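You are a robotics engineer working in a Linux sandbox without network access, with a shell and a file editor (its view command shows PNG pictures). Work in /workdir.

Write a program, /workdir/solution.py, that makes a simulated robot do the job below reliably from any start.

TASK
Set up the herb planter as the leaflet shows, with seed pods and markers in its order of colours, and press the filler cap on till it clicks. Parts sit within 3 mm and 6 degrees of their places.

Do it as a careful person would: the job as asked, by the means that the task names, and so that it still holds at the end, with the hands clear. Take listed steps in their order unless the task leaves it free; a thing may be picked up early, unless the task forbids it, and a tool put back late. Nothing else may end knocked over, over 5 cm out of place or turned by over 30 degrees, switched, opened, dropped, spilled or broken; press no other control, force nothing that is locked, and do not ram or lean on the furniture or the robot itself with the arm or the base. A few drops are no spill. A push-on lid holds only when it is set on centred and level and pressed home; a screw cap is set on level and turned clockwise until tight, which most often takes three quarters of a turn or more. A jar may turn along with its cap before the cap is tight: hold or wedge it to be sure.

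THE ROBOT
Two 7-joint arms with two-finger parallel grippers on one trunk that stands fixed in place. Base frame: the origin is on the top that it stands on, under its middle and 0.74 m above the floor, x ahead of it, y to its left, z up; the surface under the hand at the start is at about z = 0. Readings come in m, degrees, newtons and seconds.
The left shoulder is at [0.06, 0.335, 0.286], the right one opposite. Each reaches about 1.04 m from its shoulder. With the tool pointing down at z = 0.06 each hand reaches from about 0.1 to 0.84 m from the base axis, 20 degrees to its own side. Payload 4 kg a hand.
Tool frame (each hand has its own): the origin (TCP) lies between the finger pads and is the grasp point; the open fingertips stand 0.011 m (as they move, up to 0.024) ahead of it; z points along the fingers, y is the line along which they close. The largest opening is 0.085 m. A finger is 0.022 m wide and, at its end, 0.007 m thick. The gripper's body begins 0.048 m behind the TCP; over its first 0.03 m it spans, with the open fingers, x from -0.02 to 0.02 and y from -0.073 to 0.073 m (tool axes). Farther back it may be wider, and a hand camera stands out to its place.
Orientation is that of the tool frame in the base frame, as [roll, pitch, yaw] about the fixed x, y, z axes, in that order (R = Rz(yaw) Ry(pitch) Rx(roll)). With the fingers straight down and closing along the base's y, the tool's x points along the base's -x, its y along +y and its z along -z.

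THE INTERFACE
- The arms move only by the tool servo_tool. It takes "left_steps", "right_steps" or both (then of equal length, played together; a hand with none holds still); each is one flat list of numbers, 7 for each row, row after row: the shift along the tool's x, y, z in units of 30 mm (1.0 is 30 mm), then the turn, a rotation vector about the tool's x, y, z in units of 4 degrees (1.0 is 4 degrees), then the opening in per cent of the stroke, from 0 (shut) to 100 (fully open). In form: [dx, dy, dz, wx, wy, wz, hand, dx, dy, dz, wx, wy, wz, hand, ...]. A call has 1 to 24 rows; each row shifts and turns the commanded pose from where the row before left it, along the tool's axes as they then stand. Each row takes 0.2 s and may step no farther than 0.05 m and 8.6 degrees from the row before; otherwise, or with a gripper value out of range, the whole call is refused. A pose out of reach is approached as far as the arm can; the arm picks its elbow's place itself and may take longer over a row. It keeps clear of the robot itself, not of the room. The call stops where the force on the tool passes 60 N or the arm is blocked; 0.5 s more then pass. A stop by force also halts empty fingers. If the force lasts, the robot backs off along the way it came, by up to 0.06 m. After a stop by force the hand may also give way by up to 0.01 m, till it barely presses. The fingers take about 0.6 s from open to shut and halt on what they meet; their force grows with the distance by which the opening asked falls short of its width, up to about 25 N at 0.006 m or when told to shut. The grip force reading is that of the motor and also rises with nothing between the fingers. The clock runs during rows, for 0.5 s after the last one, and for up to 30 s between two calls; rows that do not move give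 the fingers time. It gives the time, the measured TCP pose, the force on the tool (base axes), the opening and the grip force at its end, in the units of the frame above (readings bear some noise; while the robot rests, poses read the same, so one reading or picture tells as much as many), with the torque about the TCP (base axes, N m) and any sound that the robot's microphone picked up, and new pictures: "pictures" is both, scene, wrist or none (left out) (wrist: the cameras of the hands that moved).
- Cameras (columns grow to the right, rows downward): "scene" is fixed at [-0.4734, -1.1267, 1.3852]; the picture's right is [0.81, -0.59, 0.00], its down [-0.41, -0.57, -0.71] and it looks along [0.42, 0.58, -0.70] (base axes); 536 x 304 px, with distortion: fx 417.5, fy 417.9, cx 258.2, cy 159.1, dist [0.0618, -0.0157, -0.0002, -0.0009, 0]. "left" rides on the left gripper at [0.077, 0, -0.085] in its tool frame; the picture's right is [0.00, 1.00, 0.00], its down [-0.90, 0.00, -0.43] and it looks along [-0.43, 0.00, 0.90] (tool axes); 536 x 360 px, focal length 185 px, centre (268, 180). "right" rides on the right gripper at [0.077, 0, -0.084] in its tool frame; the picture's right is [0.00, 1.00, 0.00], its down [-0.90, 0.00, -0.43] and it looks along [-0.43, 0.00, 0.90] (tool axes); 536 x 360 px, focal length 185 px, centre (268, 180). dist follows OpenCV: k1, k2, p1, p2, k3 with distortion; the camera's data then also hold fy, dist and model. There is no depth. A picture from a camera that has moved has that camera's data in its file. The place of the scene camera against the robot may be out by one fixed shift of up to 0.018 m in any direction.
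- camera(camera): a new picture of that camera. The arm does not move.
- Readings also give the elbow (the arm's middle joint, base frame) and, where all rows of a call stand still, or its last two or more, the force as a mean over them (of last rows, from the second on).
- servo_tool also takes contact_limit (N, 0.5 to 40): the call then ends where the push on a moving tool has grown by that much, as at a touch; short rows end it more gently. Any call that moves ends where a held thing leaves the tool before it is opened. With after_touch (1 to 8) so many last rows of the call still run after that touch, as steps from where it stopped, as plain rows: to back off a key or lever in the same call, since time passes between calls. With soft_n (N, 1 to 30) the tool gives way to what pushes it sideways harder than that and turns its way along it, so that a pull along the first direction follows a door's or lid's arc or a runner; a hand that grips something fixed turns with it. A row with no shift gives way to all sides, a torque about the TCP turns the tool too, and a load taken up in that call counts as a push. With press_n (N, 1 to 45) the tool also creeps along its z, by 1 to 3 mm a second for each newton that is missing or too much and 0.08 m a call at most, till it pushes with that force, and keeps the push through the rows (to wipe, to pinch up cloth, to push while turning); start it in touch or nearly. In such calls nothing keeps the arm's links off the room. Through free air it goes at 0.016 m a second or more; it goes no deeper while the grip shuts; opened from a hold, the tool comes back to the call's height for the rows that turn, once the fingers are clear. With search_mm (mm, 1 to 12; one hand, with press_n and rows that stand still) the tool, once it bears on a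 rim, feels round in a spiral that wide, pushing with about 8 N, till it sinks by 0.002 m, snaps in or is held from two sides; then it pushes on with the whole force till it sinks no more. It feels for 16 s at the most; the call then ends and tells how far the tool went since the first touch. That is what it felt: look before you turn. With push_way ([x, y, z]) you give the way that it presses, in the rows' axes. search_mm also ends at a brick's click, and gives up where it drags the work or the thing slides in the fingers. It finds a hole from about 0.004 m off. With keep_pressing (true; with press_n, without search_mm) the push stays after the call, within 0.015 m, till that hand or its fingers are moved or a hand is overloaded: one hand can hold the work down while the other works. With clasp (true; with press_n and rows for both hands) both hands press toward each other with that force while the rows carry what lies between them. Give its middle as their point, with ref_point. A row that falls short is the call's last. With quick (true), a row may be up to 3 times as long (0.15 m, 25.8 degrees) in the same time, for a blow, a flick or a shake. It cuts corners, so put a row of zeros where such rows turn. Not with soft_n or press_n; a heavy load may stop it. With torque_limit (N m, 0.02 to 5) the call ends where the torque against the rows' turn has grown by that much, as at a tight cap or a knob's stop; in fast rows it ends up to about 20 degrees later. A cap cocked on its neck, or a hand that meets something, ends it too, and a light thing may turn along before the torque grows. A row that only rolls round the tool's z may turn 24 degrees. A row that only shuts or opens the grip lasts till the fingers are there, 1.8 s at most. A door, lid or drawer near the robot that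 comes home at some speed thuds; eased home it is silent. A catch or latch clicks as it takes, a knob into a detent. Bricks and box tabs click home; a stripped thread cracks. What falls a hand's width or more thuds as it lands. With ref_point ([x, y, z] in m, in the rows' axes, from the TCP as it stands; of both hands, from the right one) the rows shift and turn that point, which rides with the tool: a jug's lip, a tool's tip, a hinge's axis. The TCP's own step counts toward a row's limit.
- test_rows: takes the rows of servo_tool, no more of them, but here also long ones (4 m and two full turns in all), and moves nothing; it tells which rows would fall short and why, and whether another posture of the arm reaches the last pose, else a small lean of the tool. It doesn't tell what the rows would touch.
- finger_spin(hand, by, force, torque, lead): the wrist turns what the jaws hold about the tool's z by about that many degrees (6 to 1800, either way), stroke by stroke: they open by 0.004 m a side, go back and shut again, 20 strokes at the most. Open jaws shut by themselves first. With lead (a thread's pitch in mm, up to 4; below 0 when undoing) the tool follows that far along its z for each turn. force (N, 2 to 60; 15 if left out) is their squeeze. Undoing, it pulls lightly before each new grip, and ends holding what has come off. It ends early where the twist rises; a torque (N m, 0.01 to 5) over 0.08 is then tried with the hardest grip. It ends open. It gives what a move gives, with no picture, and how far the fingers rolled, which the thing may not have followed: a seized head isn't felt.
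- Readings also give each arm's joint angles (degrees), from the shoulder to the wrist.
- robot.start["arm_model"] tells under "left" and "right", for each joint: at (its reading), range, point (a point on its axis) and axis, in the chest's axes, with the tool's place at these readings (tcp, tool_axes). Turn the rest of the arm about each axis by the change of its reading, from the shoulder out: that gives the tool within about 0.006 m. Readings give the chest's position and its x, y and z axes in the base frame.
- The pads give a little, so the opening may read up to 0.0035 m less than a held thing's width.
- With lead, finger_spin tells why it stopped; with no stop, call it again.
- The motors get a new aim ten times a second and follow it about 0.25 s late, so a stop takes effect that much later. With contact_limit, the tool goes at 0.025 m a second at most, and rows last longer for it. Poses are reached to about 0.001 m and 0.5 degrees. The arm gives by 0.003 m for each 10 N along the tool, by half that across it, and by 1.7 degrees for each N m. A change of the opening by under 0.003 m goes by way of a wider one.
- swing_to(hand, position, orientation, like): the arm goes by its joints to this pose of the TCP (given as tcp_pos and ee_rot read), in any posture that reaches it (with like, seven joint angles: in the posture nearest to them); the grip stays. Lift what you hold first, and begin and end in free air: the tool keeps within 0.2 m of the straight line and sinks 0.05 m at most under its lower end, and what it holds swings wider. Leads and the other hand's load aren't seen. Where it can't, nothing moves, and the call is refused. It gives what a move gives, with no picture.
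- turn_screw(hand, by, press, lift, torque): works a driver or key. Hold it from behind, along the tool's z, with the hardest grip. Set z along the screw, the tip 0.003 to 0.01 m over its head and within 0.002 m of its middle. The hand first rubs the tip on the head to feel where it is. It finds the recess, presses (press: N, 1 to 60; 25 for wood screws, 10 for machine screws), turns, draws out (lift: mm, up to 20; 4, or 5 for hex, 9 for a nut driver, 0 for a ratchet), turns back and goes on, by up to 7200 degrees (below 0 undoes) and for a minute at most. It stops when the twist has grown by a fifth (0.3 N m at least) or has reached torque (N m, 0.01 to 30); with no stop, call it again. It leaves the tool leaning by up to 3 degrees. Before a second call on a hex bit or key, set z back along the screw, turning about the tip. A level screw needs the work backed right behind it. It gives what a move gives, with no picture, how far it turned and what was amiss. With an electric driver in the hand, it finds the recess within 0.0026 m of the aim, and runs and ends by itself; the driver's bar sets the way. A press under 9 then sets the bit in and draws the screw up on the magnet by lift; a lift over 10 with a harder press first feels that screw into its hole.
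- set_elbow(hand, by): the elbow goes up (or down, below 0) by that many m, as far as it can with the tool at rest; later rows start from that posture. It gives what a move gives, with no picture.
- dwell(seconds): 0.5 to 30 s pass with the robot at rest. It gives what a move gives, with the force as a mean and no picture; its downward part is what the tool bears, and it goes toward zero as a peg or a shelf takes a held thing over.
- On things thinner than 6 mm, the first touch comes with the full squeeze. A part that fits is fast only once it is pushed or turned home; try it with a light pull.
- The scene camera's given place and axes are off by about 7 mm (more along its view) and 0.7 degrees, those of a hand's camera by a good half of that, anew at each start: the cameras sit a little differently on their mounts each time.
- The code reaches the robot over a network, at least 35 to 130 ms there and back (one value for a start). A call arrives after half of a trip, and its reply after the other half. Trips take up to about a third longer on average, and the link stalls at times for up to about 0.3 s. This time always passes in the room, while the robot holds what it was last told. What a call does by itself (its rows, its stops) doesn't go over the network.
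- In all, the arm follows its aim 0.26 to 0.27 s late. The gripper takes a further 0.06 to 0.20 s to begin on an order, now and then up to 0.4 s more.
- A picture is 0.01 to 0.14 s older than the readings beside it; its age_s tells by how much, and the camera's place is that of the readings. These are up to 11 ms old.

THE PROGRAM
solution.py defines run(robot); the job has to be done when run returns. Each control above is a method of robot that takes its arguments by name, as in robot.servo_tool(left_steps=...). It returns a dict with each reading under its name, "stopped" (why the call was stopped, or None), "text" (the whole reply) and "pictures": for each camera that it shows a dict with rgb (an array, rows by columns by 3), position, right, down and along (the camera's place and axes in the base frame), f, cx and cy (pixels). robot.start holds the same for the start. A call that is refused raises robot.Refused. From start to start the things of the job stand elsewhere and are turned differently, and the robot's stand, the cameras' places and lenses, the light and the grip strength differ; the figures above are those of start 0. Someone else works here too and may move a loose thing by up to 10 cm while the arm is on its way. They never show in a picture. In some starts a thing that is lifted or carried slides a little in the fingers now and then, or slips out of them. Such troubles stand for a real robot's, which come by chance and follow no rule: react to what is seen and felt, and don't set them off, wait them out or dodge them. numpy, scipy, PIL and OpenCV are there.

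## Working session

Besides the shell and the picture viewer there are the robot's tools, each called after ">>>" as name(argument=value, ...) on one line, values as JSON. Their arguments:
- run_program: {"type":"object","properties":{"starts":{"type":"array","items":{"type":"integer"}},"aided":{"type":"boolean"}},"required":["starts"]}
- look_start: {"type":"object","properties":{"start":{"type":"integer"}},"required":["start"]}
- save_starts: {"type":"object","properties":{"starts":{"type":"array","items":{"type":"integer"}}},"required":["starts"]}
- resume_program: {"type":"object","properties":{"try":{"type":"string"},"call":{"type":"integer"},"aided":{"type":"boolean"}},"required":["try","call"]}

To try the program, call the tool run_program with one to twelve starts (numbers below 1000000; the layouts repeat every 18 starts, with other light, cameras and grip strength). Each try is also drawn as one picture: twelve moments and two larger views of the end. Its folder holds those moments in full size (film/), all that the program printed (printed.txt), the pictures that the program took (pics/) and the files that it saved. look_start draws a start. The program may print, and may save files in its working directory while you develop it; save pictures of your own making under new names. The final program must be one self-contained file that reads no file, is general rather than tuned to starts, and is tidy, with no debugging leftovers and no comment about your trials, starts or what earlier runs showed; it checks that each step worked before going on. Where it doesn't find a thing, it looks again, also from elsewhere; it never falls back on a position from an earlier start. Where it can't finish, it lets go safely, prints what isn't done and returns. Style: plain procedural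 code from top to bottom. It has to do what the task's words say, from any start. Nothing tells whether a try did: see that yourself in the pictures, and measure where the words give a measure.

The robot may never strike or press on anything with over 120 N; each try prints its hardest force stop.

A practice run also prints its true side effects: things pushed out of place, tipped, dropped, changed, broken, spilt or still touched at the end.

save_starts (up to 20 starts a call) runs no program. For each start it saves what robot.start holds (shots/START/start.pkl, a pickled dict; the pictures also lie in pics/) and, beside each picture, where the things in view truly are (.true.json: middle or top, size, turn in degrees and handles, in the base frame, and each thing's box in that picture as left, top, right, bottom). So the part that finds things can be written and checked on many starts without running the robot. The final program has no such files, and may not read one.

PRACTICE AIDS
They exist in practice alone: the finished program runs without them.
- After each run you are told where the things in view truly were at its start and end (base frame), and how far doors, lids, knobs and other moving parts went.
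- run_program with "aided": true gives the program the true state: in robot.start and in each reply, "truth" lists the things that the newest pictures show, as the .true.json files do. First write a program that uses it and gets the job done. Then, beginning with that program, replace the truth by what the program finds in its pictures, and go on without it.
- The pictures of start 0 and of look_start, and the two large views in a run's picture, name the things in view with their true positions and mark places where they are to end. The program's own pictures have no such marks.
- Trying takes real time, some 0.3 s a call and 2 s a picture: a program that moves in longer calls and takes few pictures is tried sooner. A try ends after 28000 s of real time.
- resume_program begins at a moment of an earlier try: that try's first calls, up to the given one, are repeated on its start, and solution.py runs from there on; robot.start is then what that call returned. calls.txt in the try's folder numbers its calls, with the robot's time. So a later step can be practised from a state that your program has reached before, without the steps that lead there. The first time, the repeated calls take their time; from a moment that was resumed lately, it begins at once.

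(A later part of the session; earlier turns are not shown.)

```bash
cd /workdir && cat src/d_vision.py src/e_finding.py
```

```text
# ---------------------------------------------------------------- seeing

PITCH = np.radians(25.5)
CAMERA_AT = np.array([0.077, 0.0, -0.085])
CAMERA_AXES = np.array([[0, 1, 0], [-np.cos(PITCH), 0, -np.sin(PITCH)], [-np.sin(PITCH), 0, np.cos(PITCH)]]).T
# The way in which red, green and blue change from the surroundings into each tone.
CONTRAST = dict(green=(-0.6, 1, -0.5), purple=(0.3, -1.1, 0.8), yellow=(0.1, 0.7, -1.1), red=(1, -1.2, 0),
                blue=(-1, 0, 0.9), orange=(1, -0.6, -0.7), black=(-0.35, -0.35, -0.2), brown=(-0.3, -0.4, -0.2),
                white=(0, 0.3, 0.7), clear=(-1.5, 1, 0.5), tank=(-2.5, 2.3, 0.2))


def camera(w, view):
    """Place and axes of the camera that took a view: the tool's pose and the calibrated mount."""
    (p, R), mount = view['tool'], w['mount'][view['hand']]
    return p + R @ (CAMERA_AT + CAMERA_AXES @ mount[:3]), R @ CAMERA_AXES @ turn(np.degrees(mount[3:]), 1.0)


def project(view, cam, points):
    local = (points - cam[0]) @ cam[1]
    return local[..., :2] / np.maximum(local[..., 2:], 0.002) * view['focal'] + view['centre']


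def sample(image, pixels):
    pixels = np.float32(pixels)
    return np.float32(cv2.remap(image, pixels[..., 0], pixels[..., 1], cv2.INTER_LINEAR))


def finger_mask(w, view):
    """1 where the picture is not hidden by the gripper."""
    (p, R), cam = view['tool'], camera(w, view)
    sections = finger_sections(view['gap'])
    lumps = [[(x * half, side * y, z) for z, inner, outer, half in sections[k:k + 2] for x in (-1, 1) for y in (inner, outer)]
             for k in range(len(sections) - 1) for side in (-1, 1)]
    lumps.append(list(itertools.product((-0.015, 0.015), (-0.03, 0.03), (-0.05, -0.1))))
    hidden = np.zeros(view['rgb'].shape[:2], np.uint8)
    for lump in lumps:
        pixels = np.clip(project(view, cam, p + np.array(lump) @ R.T), -9000, 9000)
        cv2.fillConvexPoly(hidden, cv2.convexHull(np.int32(pixels)), 1)
    hidden[[0, -1]] = hidden[:, [0, -1]] = 1
    size = 3 if w['mount'][view['hand']].any() else 21
    return 1 - cv2.dilate(hidden, np.ones((size, size), np.uint8))


def white_balance(rgb):
    """Takes out the colour cast, from the commonest near-grey colour: that of table and walls."""
    pixels = rgb[::4, ::4].reshape(-1, 3)
    pixels = np.log(pixels[(pixels.min(1) > 45) & (pixels.max(1) < 245)])
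    casts, cast = pixels - pixels.mean(1, keepdims=True), np.array([0.04, 0.0, -0.04])
    for radius in (0.25, 0.16, 0.12):
        near = np.linalg.norm(casts - cast, axis=1) < radius
        if near.sum() > 200:
            cast = np.median(casts[near], axis=0)
    return np.uint8(np.minimum(rgb * np.float32(np.exp(-cast)) + 0.5, 255))


def make_view(w, hand, reply):
    picture = reply['pictures'][hand]
    rgb = white_balance(cv2.GaussianBlur(np.float32(picture['rgb']), (0, 0), 0.6))
    view = dict(hand=hand, tool=pose(w, hand), gap=width(w, hand), time=reply['t'], rgb=rgb, focal=picture['f'],
                centre=np.array([picture['cx'], picture['cy']]) - 0.5, blocks=obstacles_to_sight(w, hand))
    view['free'] = finger_mask(w, view)
    return view


def obstacles_to_sight(w, hand):
    far = other(hand)
    return TRUNK + [column(w, hand)] + arm_solids(w, far, *pose(w, far), w['read'][far + '_elbow'])


def look(w, hand):
    """Takes a picture with the hand at rest; those of an empty hand are kept."""
    reply = rest(w, hand, pictures='wrist')
    dump(w, hand, reply)  # DEV
    view = make_view(w, hand, reply)
    if hand not in w['held']:
        w['views'].append(view)
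    return view


def in_sight(w, view, points, but=()):
    """Which points the view shows, given the gripper, the robot and the known things in between."""
    cam = camera(w, view)
    seen = sample(view['free'], project(view, cam, points)[None])[0] > 0.99
    if seen.any():
        solids = view['blocks'] + w.get('leaflet', []) + [
            solid for thing in w['things'] if thing['kind'] != 'dome' and not any(thing is t for t in but)
            and thing.get('since', 0) <= view['time'] for solid in solids_of(thing)]
        ray = cam[0] - points[seen]
        length = np.linalg.norm(ray, axis=1)[:, None]
        reach = np.minimum(np.geomspace(0.003, 0.5, 32), length)
        seen[seen] = distance(solids, points[seen, None] + reach[..., None] * unit(ray)[:, None], 0.001).min(1) > -0.0005
    return seen


def stands_out(w, cam, points, thing, but):
    """Which points on a thing's outline have no other part of the same tone right behind them."""
    twins = [twin for twin in alike(w, thing['kind'], thing['colour']) if not any(twin is t for t in but)
             and twin['kind'] != 'dome' and np.linalg.norm(twin['p'] - thing['p']) < 0.15]
    behind = points[:, None] + np.arange(0.005, 0.12, 0.005)[:, None] * unit(points - cam[0])[:, None]
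    return distance(solids_of_all(twins), behind, 0.004).min(1) > 0.002


def outline(thing, view, cam):
    """Points on the edges that a thing shows to a camera, their outward normals in the picture, and their tones."""
    eye = (cam[0] - thing['p']) @ thing['R']
    in_socket = thing['kind'] == 'marker' and tilt(thing) < 15 and thing['p'][2] < 0.09
    parts, hulls = SHAPES[thing['kind']][:-1 if in_socket else None], []
    for part in parts:
        points = part['rings'].reshape(-1, 3)
        pixels = project(view, cam, to_world(thing, points))
        order = cv2.convexHull(np.float32(pixels), returnPoints=False).ravel()
        order = np.r_[order, order[0]]
        sides = np.diff(pixels[order], axis=0)
        hulls.append((points[order], pixels[order[:-1]], unit(sides[:, ::-1] * [1, -1]), np.linalg.norm(sides, axis=1)))
    edges = []
    for part, (points, _, normals, lengths) in zip(parts, hulls):
        run = np.r_[0, np.cumsum(lengths)]
        count = int(np.clip(run[-1] / 2.5, 8, 130))
        at = (np.arange(count) + 0.5) / count * run[-1]
        edges.append((part, np.transpose([np.interp(at, run, points[:, k]) for k in range(3)]),
                      normals[np.searchsorted(run, at) - 1]))
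    for x, y, radius in np.array(HOLES.get(thing['kind'], [])) / 1000:
        out = turn(UP, np.linspace(0, 360, int(radius * 1500) + 6, endpoint=False))[:, :, 0]
        points = [x, y, 0] + radius * out
        points[:, 2] = parts[0]['rings'][np.int32(dot(out, eye - points) * eye[2] > 0), 0, 2]
        ends = project(view, cam, to_world(thing, [points, points + 1e-4 * cross(UP, out)]))
        edges.append((parts[0], points, unit((ends[1] - ends[0])[:, ::-1] * [1, -1]) * np.sign(eye[2])))
    found = []
    for part, points, normals in edges:
        if part['tone'] is None:
            continue
        pixels = project(view, cam, to_world(thing, points))
        keep = np.ones(len(points), bool)
        for rival, (_, corner, normal, _) in zip(parts, hulls):
            nearer = np.linalg.norm(rival['centre'] - eye) < np.linalg.norm(part['centre'] - eye)
            if rival is not part and (rival['tone'] in (part['tone'], None) or part['tone'] == 'clear'
                                      or nearer and rival['tone'] != 'clear'):
                keep &= ((pixels + normals) @ normal.T - dot(corner, normal)).max(1) > 0
        found.append((points[keep], normals[keep], np.tile(CONTRAST[tone_of(thing, part)], (keep.sum(), 1))))
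    return [np.concatenate(each) for each in zip(*found)]


def shown_outline(w, thing, view, but):
    """The share of a thing's outline that can be made out in a view; None if that is next to nothing."""
    cam = camera(w, view)
    if ((middle(thing) - cam[0]) @ cam[1])[2] < 0.03:
        return None
    model = outline(thing, view, cam)
    points = to_world(thing, model[0])
    seen = in_sight(w, view, points, but) & stands_out(w, cam, points, thing, but)
    return [each[seen] for each in model] if seen.sum() > 4 else None


def find_edges(view, pixels, normals, contrast, reach):
    """Searches along each normal for the edge of the tone: its offset in pixels and its strength (0 to 1)."""
    steps = np.arange(-reach - 1.5, reach + 1.51, 0.5)
    along = normals[:, ::-1] * [0.8, -0.8]
    profile = sum(sample(view['rgb'], (pixels + k * along)[:, None] + steps[:, None] * normals[:, None])
                  for k in (-1, 1)) / 2
    change = profile[:, :-4] - profile[:, 4:]
    level = (profile[:, :-4] + profile[:, 4:]).mean(-1) / 2 + 30
    slope = np.maximum(dot(change, contrast[:, None]), 0)
    strength = slope / (slope + 0.1 * level)
    steps, rows = steps[2:-2], np.arange(len(pixels))
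    peak = (slope[:, 1:-1] >= slope[:, :-2]) & (slope[:, 1:-1] >= slope[:, 2:])
    best = 1 + np.argmax(peak * strength[:, 1:-1] * np.exp(-0.5 * (steps[1:-1] / reach) ** 2), axis=1)
    a, b, c = (slope[rows, best + k] for k in (-1, 0, 1))
    offset = steps[best] + 0.5 * np.clip(0.5 * (a - c) / np.minimum(a - 2 * b + c, -1e-6), -0.5, 0.5)
    return offset, strength[rows, best] * peak[rows, best - 1]


def fit(w, things, views, reaches=(4, 3, 2, 1.5), give=(10, 10, 10, 10, 10, 10), mounts=False, but=(),
        axes=np.eye(3)):
    """Moves things (and the camera mounts) till their outlines lie on the edges in the views.

    `give` is how far a thing is expected to shift (mm) and turn (degrees) along and about `axes`.
    Sets each thing's 'match', the share of its outline that was found, and 'seen', the number of points tried.
    """
    count = 6 * len(things) + 12
    prior = np.r_[np.tile(np.multiply(give, [1e-3] * 3 + [np.pi / 180] * 3), len(things)),
                  np.tile([0.004] * 3 + [0.008] * 3, 2) * (1 if mounts else 1e-5)] ** -2.0
    moved = np.r_[np.zeros(count - 12), np.concatenate([w['mount'][hand] for hand in HANDS]) * mounts]
    models = {}
    for round_, reach in enumerate(reaches):
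        normal, pull = np.diag(prior), -prior * moved
        for i, thing in enumerate(things):
            hits, centre = [], middle(thing)
            for j, view in enumerate(views):
                cam = camera(w, view)
                if round_ % 2 == 0:
                    models[i, j] = shown_outline(w, thing, view, [thing, *but])
                if models[i, j] is None:
                    continue
                points, normals, contrast = models[i, j]
                points = to_world(thing, points)
                pixels = project(view, cam, points)
                offset, strength = find_edges(view, pixels, normals, contrast, reach)
                hits.append(np.minimum(strength / 0.5, 1) * np.exp(-0.5 * (offset / 0.8) ** 2))
                depth = ((points - cam[0]) @ cam[1][:, 2])[:, None]
                slope = np.c_[normals * view['focal'], -dot(normals, pixels - view['centre'])] @ cam[1].T / depth
                rows, k = np.zeros((len(points), count)), count - 12 + 6 * HANDS.index(view['hand'])
                rows[:, 6 * i:6 * i + 6] = np.c_[slope @ axes, cross(points - centre, slope) @ axes]
                rows[:, k:k + 6] = -np.c_[slope @ cam[1], cross(points - cam[0], slope) @ cam[1]]
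                weight = strength ** 2 / (1 + (offset / (0.3 * reach)) ** 2) / 0.5
                normal += rows.T @ (rows * weight[:, None])
                pull += rows.T @ (offset * weight)
            hits = np.concatenate(hits + [[]])
            thing['match'], thing['seen'] = hits.sum() / (len(hits) + 5), len(hits)
        step = np.linalg.solve(normal, pull)
        moved += step
        for thing, change in zip(things, step.reshape(-1, 6)):
            centre, spin, axis = middle(thing), axes @ change[3:], thing['R'][:, 2]
            spin = turn(np.degrees(spin - axis * (spin @ axis) * (thing['kind'] in ROUND)), 1.0)
            thing['p'], thing['R'] = centre + axes @ change[:3] + spin @ (thing['p'] - centre), spin @ thing['R']
        if mounts:
            w['mount'].update(zip(HANDS, moved[-12:].reshape(2, 6).copy()))


# ---------------------------------------------------------------- finding things

TABLE = (np.array([-0.12, -0.9]), np.array([0.82, 0.9]))
# Hue, its leeway and the least saturation of each colour.
HUES = dict(red=(2, 13, 0.45), orange=(22, 9, 0.68), yellow=(50, 10, 0.62), green=(102, 33, 0.42),
            blue=(217, 20, 0.42), purple=(283, 30, 0.32), tank=(140, 55, 0.12), wood=(30, 16, 0.25))
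# How far (mm and degrees) a first guess may be off, for each way in which a loose part can rest.
LEEWAY = dict(standing=(6, 6, 3, 4, 4, 15), lying=(6, 6, 3, 4, 4, 15), leaning=(6, 6, 6, 10, 10, 15))


def ramp(x, low, high):
    return np.clip((x - low) / (high - low), 0, 1)


def tone_map(rgb, tone):
    """How much each pixel looks like a tone, from 0 to 1."""
    hue, saturation, value = cv2.split(cv2.cvtColor(rgb, cv2.COLOR_RGB2HSV))
    if tone == 'black':
        usual = np.clip(np.median(value[::4, ::4]), 110, 150)
        return ramp(value / usual, 0.62, 0.44) * ramp(value * saturation, 24, 14)
    if tone == 'white':
        return rgb[..., 2] / 255
    if tone == 'ink':
        grey = cv2.GaussianBlur(rgb.mean(2), (0, 0), 0.8)
        return 1 - (grey + 10) / (cv2.morphologyEx(grey, cv2.MORPH_CLOSE, np.ones((25, 25), np.uint8)) + 10)
    if tone == 'ring':
        ridge = cv2.morphologyEx(rgb[..., 2], cv2.MORPH_TOPHAT, np.ones((7, 7), np.uint8))
        return ramp(ridge / (value + 20), 0.02, 0.16)
    centre, leeway, least = HUES[tone]
    return (ramp(abs((hue - centre + 180) % 360 - 180), leeway * 1.25, leeway * 0.75)
            * ramp(saturation, least - 0.06, least + 0.06) * ramp(value, 15, 35))


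def toned(view, tone):
    if tone not in view:
        view[tone] = np.uint8(255 * np.clip(tone_map(np.float32(view['rgb']), tone), 0, 1))
    return view[tone]


def agreement(w, views, tone, points, sights=None):
    """How far the views that show these points (rows, columns, 3) agree that they have the tone."""
    total, weight = np.zeros((2,) + points.shape[:2], np.float32)
    for view, sight in zip(views, sights or itertools.repeat(1)):
        if np.any(sight):
            pixels = project(view, camera(w, view), points)
            shown = sample(view['free'], pixels) * sight
            total += sample(toned(view, tone), pixels) * shown / 255
            weight += shown
    return total / (weight + 0.3)


def grid(area, step, z):
    x, y = np.meshgrid(*[np.arange(a, b, step) for a, b in zip(*area)], indexing='ij')
    return np.float32(np.dstack([x, y, np.full_like(x, z)]))


def floor_at(w, points):
    """The height that loose parts rest on at these places: the table's, or the deck's once it is in the tank."""
    deck = known(w, 'deck')
    if not deck or 'seat' not in deck:
        return np.zeros(points.shape[:-1])
    return (abs((points - deck['p']) @ deck['R'][:, :2]) < (0.146, 0.06)).all(-1) * (LEDGE + DECK_TOP) / 1000


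def terrain(w, area, step, z):
    cells = grid(area, step, z)
    cells[..., 2] += floor_at(w, cells)
    return cells


def sights_of(w, views, area, step, z):
    """For each view, which cells of a grid it shows."""
    coarse, size = terrain(w, area, 0.015, z), grid(area, step, z).shape[1::-1]
    return [cv2.resize(np.float32(in_sight(w, view, coarse.reshape(-1, 3))).reshape(coarse.shape[:2]), size) for view in views]


def find_large(w, views, kind, area=TABLE, floor=0.0):
    """The tank or the deck, by its shape from above, for a foot at about this height."""
    plate = SHAPES[kind][0]
    z, (length, breadth) = plate['rings'][1, 0, 2], plate['rings'][1].max(0)[:2]
    cells = grid(area, 0.004, z + floor)
    seen = agreement(w, views, plate['tone'], cells, sights_of(w, views, area, 0.004, z + floor))
    seen = np.pad(seen, 42, mode='edge')
    around, found = grid(([-0.168] * 2, [0.17] * 2), 0.004, 0), []
    for yaw in range(0, 180, 3):
        x, y, _ = (around @ turn(UP, yaw)).transpose(2, 0, 1)
        outside = np.maximum(abs(x) - length, abs(y) - breadth)
        inside = outside < 0
        for hole_x, _, radius in np.array(HOLES.get(kind, [])[:4]) / 1000:
            inside &= np.hypot(x - hole_x, y) > radius
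        counted = (outside < 0.008) if kind == 'deck' else (abs(outside) < 0.02)
        kernel = np.float32(counted * (inside - inside[counted].mean()))
        score = cv2.matchTemplate(seen, kernel, cv2.TM_CCORR) / (kernel ** 2).sum()
        best = np.unravel_index(score.argmax(), score.shape)
        found.append((score[best], yaw, np.r_[cells[best][:2], floor]))
    _, yaw, p = max(found, key=lambda each: each[0])
    trials = [new_thing(kind, p, turn(UP, yaw - half)) for half in ((0, 180) if kind == 'deck' else (180,))]
    for trial in trials:
        fit(w, [trial], views, (8, 6, 4, 3), give=(10, 10, 3, 2, 2, 5))
    return max(trials, key=lambda trial: trial['match'])


def views_of(w, views, point, count, but=()):
    """The nearest views that show a point."""
    near = sorted(views, key=lambda view: np.linalg.norm(camera(w, view)[0] - point))
    return list(itertools.islice((view for view in near if in_sight(w, view, point[None], but)[0]), count))


def attitudes(kind, way):
    """The orientations in which a loose part can stand, lie, or lean on something."""
    if way == 'standing':
        return [turn(UP, -yaw) for yaw in range(0, 1 if kind in ROUND else 180, 30)]
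    if way == 'lying':
        tilts = [turn([1, 0, 0], degrees) for degrees in LYING[kind]]
    else:
        tilts = [turn(axis, degrees) for degrees in (25, 55, 90, 125, 155) for axis in np.eye(3)[:1 if kind in ROUND else 2]]
    inverted = [R @ turn([1, 0, 0], 180) for R in attitudes(kind, 'standing')]
    return [turn(UP, yaw) @ R for R in tilts for yaw in range(0, 360, 30)] + inverted


def floors_round(w, views, spot):
    """The heights that a part at a spot may rest on: the deck's, or the table's and a board's as far as they show."""
    if floor_at(w, spot):
        return np.array([floor_at(w, spot)])
    ring = np.r_[spot[:2], FLOORS[1]] + 0.03 * turn(UP, np.arange(0, 360, 15))[None, :, :, 0]
    wood = (agreement(w, views, 'wood', ring) > 0.35).mean()
    return np.array(FLOORS)[[wood < 0.9, wood > 0.1]]


def ground(w, thing, views):
    """Sets a part that all but rests on the table or a board exactly on it, and fits it again."""
    floors = FLOORS if thing['kind'] in ('deck', 'gauge') else floors_round(w, views, middle(thing))
    floor = min(floors, key=lambda z: abs(z - lowest(thing)))
    rest = min((0, *LYING.get(thing['kind'], ()), 180), key=lambda degrees: abs(degrees - tilt(thing)))
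    sunk = lowest(thing) < -0.001
    if (sunk or abs(lowest(thing) - floor) < 0.004) and abs(tilt(thing) - rest) < dict(deck=0, dome=5).get(thing['kind'], 9):
        trial, centre = dict(thing), middle(thing)
        trial['R'] = turn(unit(cross(UP, thing['R'][:, 2])), rest - tilt(thing)) @ thing['R']
        trial['p'] = thing['p'] + centre - middle(trial)
        trial['p'][2] += floor - lowest(trial)
        fit(w, [trial], views, (2, 1.5), give=(5, 5, 0.01, 0.01, 0.01, 10), but=[thing])
        if trial['match'] > thing['match'] - 0.08 or sunk:
            thing.update(trial)


def ring_layers(w, views, area, sights):
    """Cells, and how well each does as the middle of a dome's white ring: at its foot, on top, or on edge."""
    cells = np.array([terrain(w, area, 0.0025, z) for z in np.arange(0.004, 0.057, 0.004)])
    volume = np.array([agreement(w, views, 'ring', layer, sights) for layer in cells])
    z, x, y = np.meshgrid(np.arange(-6, 7) * 0.004, *[np.arange(-14, 15) * 0.0025] * 2, indexing='ij')
    offsets = np.stack([x, y, z], -1)

    def score(axis, level):
        along = offsets @ axis
        radius = np.linalg.norm(cross(offsets, axis), axis=-1) - 0.0227
        ring, beside = (np.exp(-(miss / 0.002) ** 2 - (along / 0.002) ** 2) for miss in (radius, abs(radius) - 0.007))
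        kernel = np.float32(ring / ring.sum() - beside / beside.sum())
        return sum(cv2.filter2D(volume[k], -1, kernel[k - level + 6]) for k in range(len(volume))
                   if abs(k - level) <= 6 * (axis[2] == 0))
    flat, on_edge = (0, 2, 8, 10), (5, 7)
    layers = [score(UP, level) for level in flat]
    layers += [np.max([score(axis, level) for axis in turn(UP, range(0, 180, 15))[:, :, 0]], 0) for level in on_edge]
    return cells[list(flat + on_edge)], np.array(layers)


def spots(w, views, tone, area, sights, taken):
    """Places at which the views agree on a tone, the clearest first; those on the `taken` solids are left out."""
    if tone == 'ring':
        cells, layers = ring_layers(w, views, area, sights)
    else:
        cells = np.array([terrain(w, area, 0.0025, z) for z in (0.008, 0.02, 0.038, 0.062)])
        layers = np.array([agreement(w, views, tone, layer, sights) for layer in cells])
    layers *= distance(taken, cells, 0.02) > 0.01
    if tone != 'ring':
        layers = ndimage.gaussian_filter(layers, (0, 5, 5) if tone == 'black' else (0, 1, 1))
    wide = ndimage.gaussian_filter(layers, (0, 3, 3)) * 0.3 * (tone != 'ring') + layers
    peaks = (wide == ndimage.maximum_filter(wide, (13, 15, 15))) & (layers > (0.14 if tone == 'ring' else 0.25))
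    log('spots', tone, np.round(np.sort(layers[peaks])[::-1], 2))  # DEV
    return np.float64(cells[peaks][np.argsort(-wide[peaks])][:12])


def centred(w, views, tone, spot, z):
    """The middle of the patch of a tone near a spot, at a height."""
    cells = grid((spot[:2] - 0.04, spot[:2] + 0.04), 0.002, z)
    seen = agreement(w, views, tone, cells) ** 3 + 1e-6
    for _ in range(3 * (tone != 'ring')):
        weight = seen * (np.linalg.norm((cells - spot)[..., :2], axis=2) < (0.033 if tone == 'black' else 0.026))
        spot = np.tensordot(weight, cells, 2) / (weight.sum() + 1e-9)
    return spot[:2]


def mark_of(thing):
    """The middle of the patch by which a part is found."""
    parts = SHAPES[thing['kind']]
    if thing['kind'] == 'marker' and tilt(thing) > 15:
        return to_world(thing, parts[0]['centre'] - 0.005 * UP)
    return middle(thing) if thing['kind'] == 'cup' else to_world(thing, parts[0]['centre'])


def height_at(w, views, tone, spot):
    """The height near a spot at which the views agree on a tone."""
    heights = spot[2] + np.arange(-0.024, 0.025, 0.004)
    layers = np.array([grid((spot[:2] - 0.02, spot[:2] + 0.02), 0.002, z) for z in heights])
    overlap = np.array([(agreement(w, views, tone, layer) ** 4).sum() for layer in layers]) ** 2 + 1e-9
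    return heights @ overlap / overlap.sum()


def shaken(w, thing, views, way):
    """The best fit that is reached from a few places round a part's."""
    trials = [dict(thing, p=thing['p'] + thing['R'] @ shift) for shift in np.vstack([np.eye(3), -np.eye(3)]) * 0.007]
    for trial in trials:
        fit(w, [trial], views, (6, 4, 2), give=LEEWAY[way])
    return max(trials + [thing], key=lambda trial: trial['match'])


def identify(w, views, spot, kinds, tone, ways):
    """The part, of these kinds, whose outline fits best at a spot."""
    views, floor, best = views_of(w, views, spot, 6), floor_at(w, spot), dict(sure=0)
    floors = floors_round(w, views, spot)
    for way in ways:
        trials, height = [], height_at(w, views, tone, spot) if way == 'leaning' and tone != 'ring' else spot[2]
        for kind in kinds:
            for R in attitudes(kind, way):
                trial = new_thing(kind, np.zeros(3), R, tone if tone in COLOURS else None)
                mark, z = mark_of(trial), floors.mean() - lowest(trial)
                z = max(height - mark[2], z - floor) if way == 'leaning' else z
                if abs(z + mark[2] - spot[2]) < (0.018 if tone == 'ring' else 0.045):
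                    trial['p'] = np.r_[centred(w, views, tone, spot, z + mark[2]) - mark[:2], z]
                    fit(w, [trial], views[:3], (6, 4, 2), give=LEEWAY[way])
                    trials.append(trial)
        trials.sort(key=lambda trial: -trial['match'])
        if trials and (way == 'leaning' or trials[0]['match'] < GOOD_MATCH[trials[0]['kind']]):
            trials = [shaken(w, trial, views[:3], way) for trial in trials[:10 if way == 'leaning' else 4]]
            trials.sort(key=lambda trial: -trial['match'])
        for trial in trials[:4]:
            fit(w, [trial], views, (3, 2, 1.5, 1.5), give=(5, 5, 3, 6, 6, 10))
            sunk = 0.75 * floor * (trial['kind'] in ('cup', 'pod', 'gauge'))
            possible = -0.006 - sunk < lowest(trial) - floor < 0.016 + floor / 3 and trial['seen'] > 45
            trial['sure'] = possible * (trial['match'] - 0.12 * ramp(abs(lowest(trial) - floors).min(), 0.0015, 0.0045))
        best = max(trials + [best], key=lambda trial: trial.get('sure', 0))
        if best['sure'] > (dict(ring=0.5, blue=1).get(tone, 0.75) if way == 'standing' else dict(ring=0.45).get(tone, 0.62)):
            break
    log('   spot', spot, floors, 'kind' in best and (name(best), round(float(best['sure']), 2), best['seen'], round(tilt(best))), way)  # DEV
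    if best['sure'] < (0.42 if tone == 'ring' else 0.48):
        return None
    best['since'] = min(view['time'] for view in views)
    ground(w, best, views)
    return best


def missing(w):
    """Kind and colour of each part that has not been found."""
    wanted = (list(itertools.product(('pod', 'marker'), COLOURS)) + [('deck', None), ('cap', None), ('gauge', None)]
              + [('cup', None), ('dome', None)] * 4)
    for thing in w['things']:
        if (thing['kind'], thing['colour']) in wanted:
            wanted.remove((thing['kind'], thing['colour']))
    return wanted


def fixtures(w):
    """The walls, the leaflet and the robot's own stands."""
    return w['room'][1:] + TRUNK + [column(w, hand) for hand in HANDS]


def find_parts(w, views, area, ways=('standing', 'lying')):
    """Adds to the known things the missing parts that the views show within an area."""
    area = np.maximum(area[0], w['table'][0]), np.minimum(area[1], w['table'][1])
    sights, stands = sights_of(w, views, area, 0.0025, 0.03), TRUNK + [column(w, hand) for hand in HANDS] + w['leaflet']
    for tone in dict.fromkeys(colour or MARKS[kind] for kind, colour in missing(w) if kind != 'deck'):
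        colour, found = tone if tone in COLOURS else None, []
        kinds = [kind for kind, own in dict.fromkeys(missing(w)) if (own or MARKS.get(kind)) == tone]
        for spot in spots(w, views, tone, area, sights, stands + solids_of_all(alike(w, kinds[0], colour))):
            taken = [thing for thing in found if thing['sure'] > (0.58 if tone == 'ring' else 0.7)]
            if all(sum(thing['kind'] == kind for thing in taken) >= missing(w).count((kind, colour)) for kind in kinds):
                break
            if distance(solids_of_all(w['things'] + taken), spot) > 0:
                found += filter(None, [identify(w, views, spot, kinds, tone, ways)])
        for thing in sorted(found, key=lambda thing: -thing['sure']):
            inside = distance(solids_of_all(w['things']) + stands + w['room'][4:], crown(thing) / 2 + middle(thing) / 2) < 0.001
            if (thing['kind'], colour) in missing(w) and not inside:
                w['things'].append(thing)
```

```bash
cd /workdir && cat src/f_room.py src/g_looking.py
```

```text
# ---------------------------------------------------------------- the leaflet and the walls

# The printed sheet in mm from the middle of its lower edge: its size, the frame of the view from above, and the
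# three rows of drawn parts (pods of step 6, finished planter, view from above) that give the order of colours.
TABLE_DEPTH = 0.78
SHEET, FRAME = (420, 300), ((19, 11), (183, 79))
SWATCHES = [[(-74, 152), (-59, 147), (-41, 140), (-26, 135)], [(-142, 72), (-122, 64), (-97, 55), (-77, 47)],
            [(38, 22), (76, 22), (124, 22), (162, 22)]]


def sheet_pose(tank, back, yaw, lean):
    axes = tank['R'] @ turn(UP, yaw) @ turn([1, 0, 0], 90 - lean)
    return to_world(tank, [0, back / 1000, 0]), axes


def flattened(w, views, p, R, step, image):
    """What the views that face a sheet show on it: their pictures, and where each one counts."""
    points, pictures, counts = p + grid(([-0.3, -0.01], [0.3, 0.31]), step, 0) @ R.T, [], []
    for view in views:
        cam = camera(w, view)
        if unit(cam[0] - points.mean((0, 1))) @ R[:, 2] > 0.45:
            pixels = project(view, cam, points)
            pictures.append(sample(image(view), pixels))
            counts.append(sample(view['free'], pixels))
    return np.array(pictures), np.array(counts)


def find_leaflet(w, views, tank):
    """The leaflet's pose: the plane behind the tank on which the views agree, and the printed frame on it."""
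    def discord(guess):
        ink, counts = flattened(w, views, *sheet_pose(tank, *guess), 0.006, lambda view: toned(view, 'ink'))
        if len(ink) < 2:
            return 0
        ink = (ink / 255 - 0.17) * counts
        squares = (ink ** 2).sum(0)
        return -(ink.sum(0) ** 2 - squares).sum() / ((squares * (counts.sum(0) - 1).clip(0)).sum() + 1)
    guess = min(itertools.product(range(110, 300, 8), (0,), (20, 30, 40)), key=discord)
    plane = minimize(discord, guess, method='Nelder-Mead', options=dict(
        initial_simplex=guess + np.vstack([np.zeros(3), np.diag([5, 3, 4])]), xatol=0.3, fatol=0.01))
    if plane.fun > -0.45:
        return None
    p, R = sheet_pose(tank, *plane.x)
    ink, counts = flattened(w, views, p, R, 0.001, lambda view: toned(view, 'ink'))
    ink = np.float32((ink * counts).sum(0) / (counts.sum(0) + 0.01))
    frame = np.zeros(np.subtract(*FRAME[::-1]) + 13, np.float32)
    frame[5:-5, 5:-5], frame[8:-8, 8:-8] = 1, 0
    frame = cv2.GaussianBlur(frame, (0, 0), 1) - cv2.GaussianBlur(frame, (0, 0), 3)
    score = cv2.matchTemplate(ink[:, :130], frame, cv2.TM_CCORR)
    shift = np.array(np.unravel_index(score.argmax(), score.shape)) + 6 - (300, 10) - FRAME[0]
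    return p + R[:, :2] @ shift / 1000, R


def read_order(w, views, p, R):
    """The colours from left to right as the leaflet shows them; None where it is too unclear."""
    pictures, counts = flattened(w, views, p, R, 0.001, lambda view: view['rgb'])
    sheet = np.log((pictures * counts[..., None]).sum(0) / (counts.sum(0)[..., None] + 0.01) + 15)
    sheet -= sheet.mean(2, keepdims=True)
    likeness = np.zeros((4, 4))
    for row in SWATCHES:
        for place, (u, v) in enumerate(np.add(row, (300, 10))):
            tint = sheet[u - 3:u + 4, v - 2:v + 3].mean((0, 1)) - np.median(sheet[u - 20:u + 21, v - 10:v + 21], (0, 1))
            likeness[place] += unit(np.array(TINTS)) @ tint / (np.linalg.norm(tint) + 0.05)
    orders = sorted(itertools.permutations(range(4)), key=lambda order: -likeness[range(4), order].sum())
    best, second = (likeness[range(4), order].sum() for order in orders[:2])
    log('order', orders[0], best, second)  # DEV
    return [COLOURS[k] for k in orders[0]] if best > 5 and best - second > 1 else None


def find_bounds(w, views, tank):
    """The free table top: between the dark lines of the back wall, the left wall and the next bench."""
    x, y, _ = tank['p']
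    area = np.array([0.0, y - 0.9]), np.array([x + 0.6, y + 0.9])
    cells = grid(area, 0.004, 0)
    sights = sights_of(w, views, area, 0.004, 0)
    ink, seen = agreement(w, views, 'ink', cells, sights), np.sum(sights, 0) > 0.8
    xs, ys = cells[:, 0, 0], cells[0, :, 1]

    def darkness_of(rows, counted):
        return np.array([np.percentile(row[keep], 33) if keep.sum() > 30 else 0 for row, keep in zip(rows, counted)])
    across = darkness_of(ink, seen & (abs(abs(ys - y) - 0.42) < 0.17)) * (xs > x + 0.22)
    along = darkness_of(ink.T, seen.T & (xs < x + 0.33))
    along -= ndimage.median_filter(along, 21)
    lines = [(xs, across), (ys, along * (ys > y + 0.45)), (ys, along * (ys < y - 0.45))]
    log('bounds', [round(float(darkness.max()), 2) for _, darkness in lines])  # DEV
    return [float(places[darkness.argmax()]) if darkness.max() > 0.04 else None for places, darkness in lines]


def furnish(w, leaflet, bounds):
    """Enters the table, the walls, the next bench and the leaflet with its stand as things to keep clear of."""
    (p, R), (back, left, right), (across, high) = leaflet, bounds, np.divide(SHEET, 2000)
    w['table'] = np.array([back - TABLE_DEPTH, right]), np.array([back, left])
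    w['sheet'] = leaflet
    w['leaflet'] = [(p + R @ [0, high, -0.004], R, np.array([across, high, 0.004]), 0.0)]
    w['room'] = [half_space([0, 0, 0], UP), half_space([back - 0.004, 0, 0], [-1, 0, 0]),
                 half_space([0, left - 0.004, 0], [0, -1, 0]),
                 (p + R @ [0, high, -0.1], R, np.array([across, high, 0.1]), 0.0),
                 (np.array([0.3, right - 0.53, 0.0]), np.eye(3), np.array([0.6, 0.5, 0.12]), 0.0)]


def map_table(w):
    """Enters the boards on the table, the markers' holders, and the flat places that are well clear of both."""
    views, cells = w['views'][::len(w['views']) // 50 + 1], grid(w['table'], 0.004, FLOORS[1])
    wood = agreement(w, views, 'wood', cells, sights_of(w, views, w['table'], 0.004, FLOORS[1])) > 0.35
    patches, _ = ndimage.label(ndimage.binary_opening(wood, iterations=2))
    boxes = [cv2.minAreaRect(cells[patches == k][:, :2] * 1000) for k in np.flatnonzero(np.bincount(patches.ravel()) > 1500) if k]
    w['boards'] = [(np.r_[centre, -92] / 1000, turn(UP, yaw), np.r_[np.divide(size, 2) + 1, 100] / 1000, 0.0)
                   for centre, size, yaw in boxes]
    for thing in w['things']:
        if thing['kind'] == 'marker' and tilt(thing) < 10 and lowest(thing) < 0.02:
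            holder = thing['p'] + 0.006 * UP, thing['R'], np.array([0.01, 0.005, 0.006]), 0.0
            w['holders'].setdefault(thing['colour'], holder)
    places = np.float64(grid((w['table'][0] + 0.06, w['table'][1] - 0.06), 0.02, 0)).reshape(-1, 3)
    places[:, 2] = FLOORS[1] * (distance(w['boards'], places) < 0)
    w['flat'] = places[off_edges(w, places) > 0.05]


def off_edges(w, points):
    """How far points are from the boards' edges and the holders."""
    return np.minimum(abs(distance(w['boards'], points * [1, 1, 0] - 0.09 * UP)), distance(w['holders'].values(), points))


def low_things(w):
    return w['boards'] + list(w['holders'].values())
# ---------------------------------------------------------------- looking round

def ring_pose(w, hand, bearing, radius, z, lean=0, roll=180):
    """Tool poses given by their bearing and distance from the shoulder."""
    radius, z = np.asarray(radius)[..., None], np.asarray(z)[..., None]
    p = w['arm'][hand]['shoulder'] * [1, 1, 0] + turn(UP, bearing)[..., 0] * radius + UP * z
    return p, pointing_down(np.add(bearing, roll), lean)


def free_poses(w, hand, room, *choices):
    """Those of all the ring poses made from these choices that the hand can take with room to spare."""
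    p, R = ring_pose(w, hand, *np.transpose(list(itertools.product(*choices))))
    keep = ease(w, hand, p, R) > 6
    p, R, solids = p[keep], R[keep], obstacles(w, hand, parked=True) + [half_space(UP * CRUISE, UP)]
    keep = clearance(w, hand, p, R, OPEN, solids) > room
    return p[keep], R[keep]


def choose_parking(w):
    """For each hand, a pose as far out to its own side as the room allows."""
    bearings = dict(left=range(55, -30, -5), right=range(-55, 30, 5))
    poses = {hand: free_poses(w, hand, 0.02, bearings[hand], [0.33], [0.34]) for hand in HANDS}
    w['park'] = {hand: (p[0], R[0]) if len(p) else pose(w, hand) for hand, (p, R) in poses.items()}


def park(w, hand):
    """Takes a hand out of the other's way; tells whether it got there."""
    return not w['park'] or is_at(w, hand, *w['park'][hand]) or travel(w, hand, *w['park'][hand])


def sight_lines(view, cam, points):
    """The directions from points to one or more cameras, and what each look is worth (0 to 1)."""
    rays = cam[0] - points
    shown = sample(view['free'], project(view, cam, points).reshape(-1, len(points), 2)).reshape(rays.shape[:-1])
    return unit(rays), shown * ramp(np.linalg.norm(rays, axis=-1), 0.5, 0.22) * ramp(unit(rays)[..., 2], 0.35, 0.6)


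def survey(w, points, wanted, views=(), hands=HANDS, most=10, faces=np.zeros(3)):
    """Takes pictures till each point has been seen well `wanted` times, from different sides; gives the views.

    `faces` holds the normal at each point on a thin part, which shows little when it is seen edge-on.
    """
    views, need, earlier = list(views), np.full(len(points), float(wanted)), []

    def worth(directions, quality):
        quality = quality * np.where(faces.any(-1), ramp(abs(dot(directions, faces)), 0.1, 0.4), 1)
        for old, old_quality in earlier:
            quality = quality * (1 - old_quality * ramp(dot(directions, old), 0.88, 0.99))
        return np.minimum(quality, need)

    def count(view):
        directions, quality = sight_lines(view, camera(w, view), points)
        inside = [thing for thing in w['things'] if distance(solids_of(thing), points).max() < 0.004]
        need[:] -= worth(directions, quality * (0.2 + 0.8 * in_sight(w, view, points, inside)))
        earlier.append((directions, quality))
    for view in views:
        count(view)
    for hand in sorted(hands, key=lambda hand: abs(w['arm'][hand]['shoulder'][1] - points[:, 1].mean())):
        if hand in w['held'] or need.mean() < 0.05:
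            continue
        p, R = free_poses(w, hand, 0.02, range(-100, 101, 15), (0.22, 0.31, 0.41, 0.52), (0.18, 0.27), (-25, 0, 25),
                          (75, 125, 180, 235, 285))
        lens = dict(next(view for view in w['views'] if view['hand'] == hand), tool=pose(w, hand), gap=OPEN)
        lens['free'] = finger_mask(w, lens)
        places, axes = camera(w, dict(lens, tool=(p, R)))
        lines, fresh = sight_lines(lens, (places[:, None], axes), points), np.ones(len(p))
        for _ in range(most):
            gain, here = worth(*lines).sum(1) * fresh, pose(w, hand)
            if gain.max(initial=0) < 0.3 + 0.03 * len(points):
                break
            best = np.argmax(gain / (1 + np.linalg.norm(p - here[0], axis=1) + angle(R[..., 0], here[1][:, 0]) / 300))
            fresh[best], w['gap'][hand] = 0, OPEN
            if park(w, other(hand)) and travel(w, hand, p[best], R[best]):
                views.append(look(w, hand))
                count(views[-1])
    log('survey', len(points), 'views', len(views), 'need', need.mean())  # DEV
    return views


def table_points(w, area):
    area = np.maximum(area[0], w['table'][0]), np.minimum(area[1], w['table'][1])
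    points = terrain(w, area, 0.045, 0.03).reshape(-1, 3)
    return np.float64(points[distance(fixtures(w), points) > 0.015])


def first_look(w):
    """From high up, finds the tank, the leaflet and the walls; tells whether all of them were found."""
    w['room'] = [half_space(UP * CRUISE, UP), half_space([0.62, 0, 0], [-1, 0, 0]),
                 half_space([0, max(0.45, pose(w, 'left')[0][1] + 0.09), 0], [0, -1, 0])]
    w['views'] = [make_view(w, hand, w['robot'].start) for hand in HANDS]
    rounds = [[(42, 0.46, 0.3, 35, 318), (20, 0.37, 0.3, 30, 310), (50, 0.4, 0.32, -25), (15, 0.4, 0.32, -25),
               (-25, 0.4, 0.32, -25), (-50, 0.28, 0.28), (-10, 0.28, 0.28), (35, 0.28, 0.28), (70, 0.28, 0.28)],
              [(60, 0.5, 0.33, -25), (55, 0.42, 0.3, 30, 300), (35, 0.42, 0.33, -25), (0, 0.42, 0.33, -25)]]
    for poses in rounds:
        for ring in poses:
            if travel(w, 'right', *ring_pose(w, 'right', *ring)):
                look(w, 'right')
        w['things'] = []
        tank = find_large(w, w['views'], 'tank')
        w['things'] = [tank]
        calibrate(w, [tank], w['views'])
        leaflet, bounds = find_leaflet(w, w['views'], tank), find_bounds(w, w['views'], tank)
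        if tank['match'] > 0.6 and leaflet and None not in bounds:
            furnish(w, leaflet, bounds)
            choose_parking(w)
            return True
    return False


def level(thing, z):
    thing['p'], thing['R'] = np.r_[middle(thing)[:2], z], turn(unit(cross(thing['R'][:, 2], UP)), tilt(thing)) @ thing['R']


def calibrate(w, things, views):
    """Fits the large parts together with the places of the cameras on the hands."""
    fit(w, things, views, (8, 6, 5, 4, 3, 2, 1.5, 1.5), give=(10, 10, 3, 2, 2, 5), mounts=True)
    level(known(w, 'tank'), 0)
    for view in w['views']:
        view['free'] = finger_mask(w, view)
    log('calibrate', [(t['kind'], np.round(t['p'], 4).tolist(), round(tilt(t), 1), round(float(t['match']), 2)) for t in things], *[np.round(m * 1000, 1) for m in w['mount'].values()])  # DEV


def colour_order(w):
    """Reads the order of colours from the leaflet, from closer up where it is unclear."""
    p, R = w['sheet']
    for wanted in (2, 4, 0):
        order = read_order(w, w['views'], p, R)
        if order or not wanted:
            return order
        survey(w, p + np.c_[np.concatenate(SWATCHES), np.full(12, 5)] @ R.T / 1000, wanted, most=wanted)


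def look_over(w, things, wanted, views=(), **limits):
    """A survey of the tops of these things."""
    points = [to_world(thing, SHAPES[thing['kind']][0]['rings'][1, ::8] * [0.8, 0.8, 1]) for thing in things]
    faces = [thing['R'][:, 1] * (thing['kind'] == 'marker') for thing in things]
    return survey(w, np.concatenate(points), wanted, views, faces=np.repeat(faces, 4, 0), **limits)


def find_deck(w, views):
    """Adds the deck to the known things if the views show it: on a board, or else askew or on top of the tank."""
    trials = []
    for floor in (0.7 * FLOORS[1], 0.064, 0.035):
        deck = find_large(w, views, 'deck', w['table'], floor)
        if floor > FLOORS[1]:
            fit(w, [deck], views, (10, 8, 6, 5, 4, 3), give=(10, 10, 10, 10, 10, 5))
        fit(w, [deck], views, give=(3, 3, 3, 2, 2, 2))
        trials.append(dict(deck, since=min(view['time'] for view in views)))
        if deck['match'] > 0.7:
            break
    deck = max(trials, key=lambda trial: trial['match'])
    w['things'] += [deck] * int(deck['match'] > GOOD_MATCH['deck'])


def refit(w, thing, views, give=(3, 3, 1, 1, 1, 3)):
    """A copy of a thing, fitted to these views; None if they don't show it near its place."""
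    trial = dict(thing)
    fit(w, [trial], views, (5, 3, 2, 1.5), give=give, but=[thing])
    thing['seen'] = trial['seen']
    log('   refit', name(thing), len(views), 'match %.2f %d' % (trial['match'], trial['seen']), np.round((middle(trial) - middle(thing)) * 1000, 1), 'tilt %.0f' % tilt(trial)) if trial['match'] < 0.6 or len(views) > 1 or 'seat' in thing else 0  # DEV
    near = np.linalg.norm(middle(trial) - middle(thing)) < 0.008
    return trial if near and trial['match'] > WEAK_MATCH[thing['kind']] else None


def sits(w, thing, views):
    """Whether the views show a part, given at its seat, within the limits of that place."""
    found = refit(w, thing, views, (3, 3, 2, 2, 2, 3))
    if not found or found['match'] < SEAT_MATCH[thing['kind']]:
        return False
    off = middle(found) - middle(thing)
    return max(np.hypot(*off[:2]), abs(off[2])) < 0.0025 and tilt(found) < (1.2 if thing['kind'] == 'deck' else 5)


def find_seated(w, views):
    """Adds missing parts of the present step that have fallen into a seat; in another colour's they count as loose."""
    kind = w['step']
    for column_x in free_columns(w, kind):
        for colour in {own for each, own in missing(w) if each == kind}:
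            trial = dict(new_thing(kind, *seat_pose(w, kind, column_x), colour), since=views[0]['time'])
            near = views_of(w, views, crown(trial), 4)
            fit(w, [trial], near, (3, 2, 1.5), give=(1, 1, 1, 1, 1, 2))
            vacant = distance(solids_of_all(alike(w, kind, colour)), middle(trial)) > 0
            if vacant and trial['match'] > GOOD_MATCH[kind]:
                placed = dict(trial, **dict(zip('pR', seat_pose(w, kind, column_x))), seat=column_x)
                w['things'].append(placed if belongs(w, trial, column_x) and sits(w, placed, near) else trial)
                log('IN A SEAT', name(trial), column_x, 'seat' in w['things'][-1])  # DEV
                break


def search(w, near=None, views=()):
    """Looks for the parts that are newly missing: round a place first, then all over the table, then from more sides."""
    centre, first = (np.zeros(2), 2.0) if near is None else (near[:2], 0.15 if known(w, 'deck') else 0.26)
    for reach, wanted in dict.fromkeys([(first, 2.2), (max(first, 0.32), 2.2), (2.0, 2.2), (first, 4.4), (2.0, 4.4)]):
        if len(missing(w)) <= w['lost']:
            break
        views = survey(w, table_points(w, (centre - reach, centre + reach)), wanted, views)
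        if views:
            find_seated(w, views)
            if not known(w, 'deck'):
                find_deck(w, views)
            find_parts(w, views, (centre - reach - 0.05, centre + reach + 0.05), ('standing', 'lying', 'leaning'))
        audit(w)  # DEV
    w['lost'] = len(missing(w))
    map_table(w)


def take_stock(w):
    """Looks over the whole table, calibrates both hand cameras on tank and deck, and finds the parts."""
    tank = known(w, 'tank')
    survey(w, table_points(w, w['table']), 2.2, w['views'])
    for hand in HANDS:
        look_over(w, [tank], 3, [view for view in w['views'] if view['hand'] == hand], hands=[hand], most=4)
    calibrate(w, [tank], w['views'])
    find_deck(w, w['views'])
    calibrate(w, w['things'], w['views'])
    find_parts(w, w['views'], w['table'])
    audit(w)  # DEV
    search(w, None, w['views'])


def look_again(w, things):
    """Takes a closer look at parts that seem to have moved, and searches for those that have."""
    now, before = w['read']['t'], list(w['things'])
    views = look_over(w, things, 2, most=3)
    gone = []
    for thing in things:
        found = refit(w, thing, views_of(w, views, crown(thing), 4, [thing]), (4, 4, 3, 5, 5, 5))
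        if found and found['match'] > GOOD_MATCH[thing['kind']]:
            thing.update(found, since=now, examined=True)
            ground(w, thing, views)
        else:
            gone.append(thing)
            log('GONE', name(thing), thing['p'])  # DEV
    for thing in gone:
        forget(w, thing)
    if gone:
        search(w, gone[0]['p'], views)
    for thing in w['things']:
        if not any(thing is old for old in before):
            thing['examined'] = True


def check_parts(w, view, target):
    """Fits the target anew in a view; gives the parts near it, itself included, that aren't as they were."""
    doubtful = []
    for thing in w['things']:
        if thing['kind'] == 'tank' or 'seat' in thing or np.linalg.norm(thing['p'] - target['p']) > 0.2:
            continue
        found = refit(w, thing, [view])
        clear = thing['seen'] > 25 and np.linalg.norm(camera(w, view)[0] - thing['p']) < 0.32
        if found and thing is target:
            if np.linalg.norm(middle(found) - middle(thing)) > 0.003:
                thing['since'] = view['time']
            recent = [each for each in w['views'] if each['time'] >= thing['since']]
            views = views_of(w, recent, crown(thing), 4, [thing]) or [view]
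            thing.update(p=found['p'], R=found['R'])
            fit(w, [thing], views, (2, 1.5), give=(3, 3, 2, 2, 2, 3))
            ground(w, thing, views)
            found = thing.get('examined') or thing['match'] > GOOD_MATCH[thing['kind']]
        if not found and (clear or thing is target):
            doubtful.append(thing)
            log('DOUBT', name(thing), thing['p'], '%.2f' % thing['match'])  # DEV
    return doubtful
```

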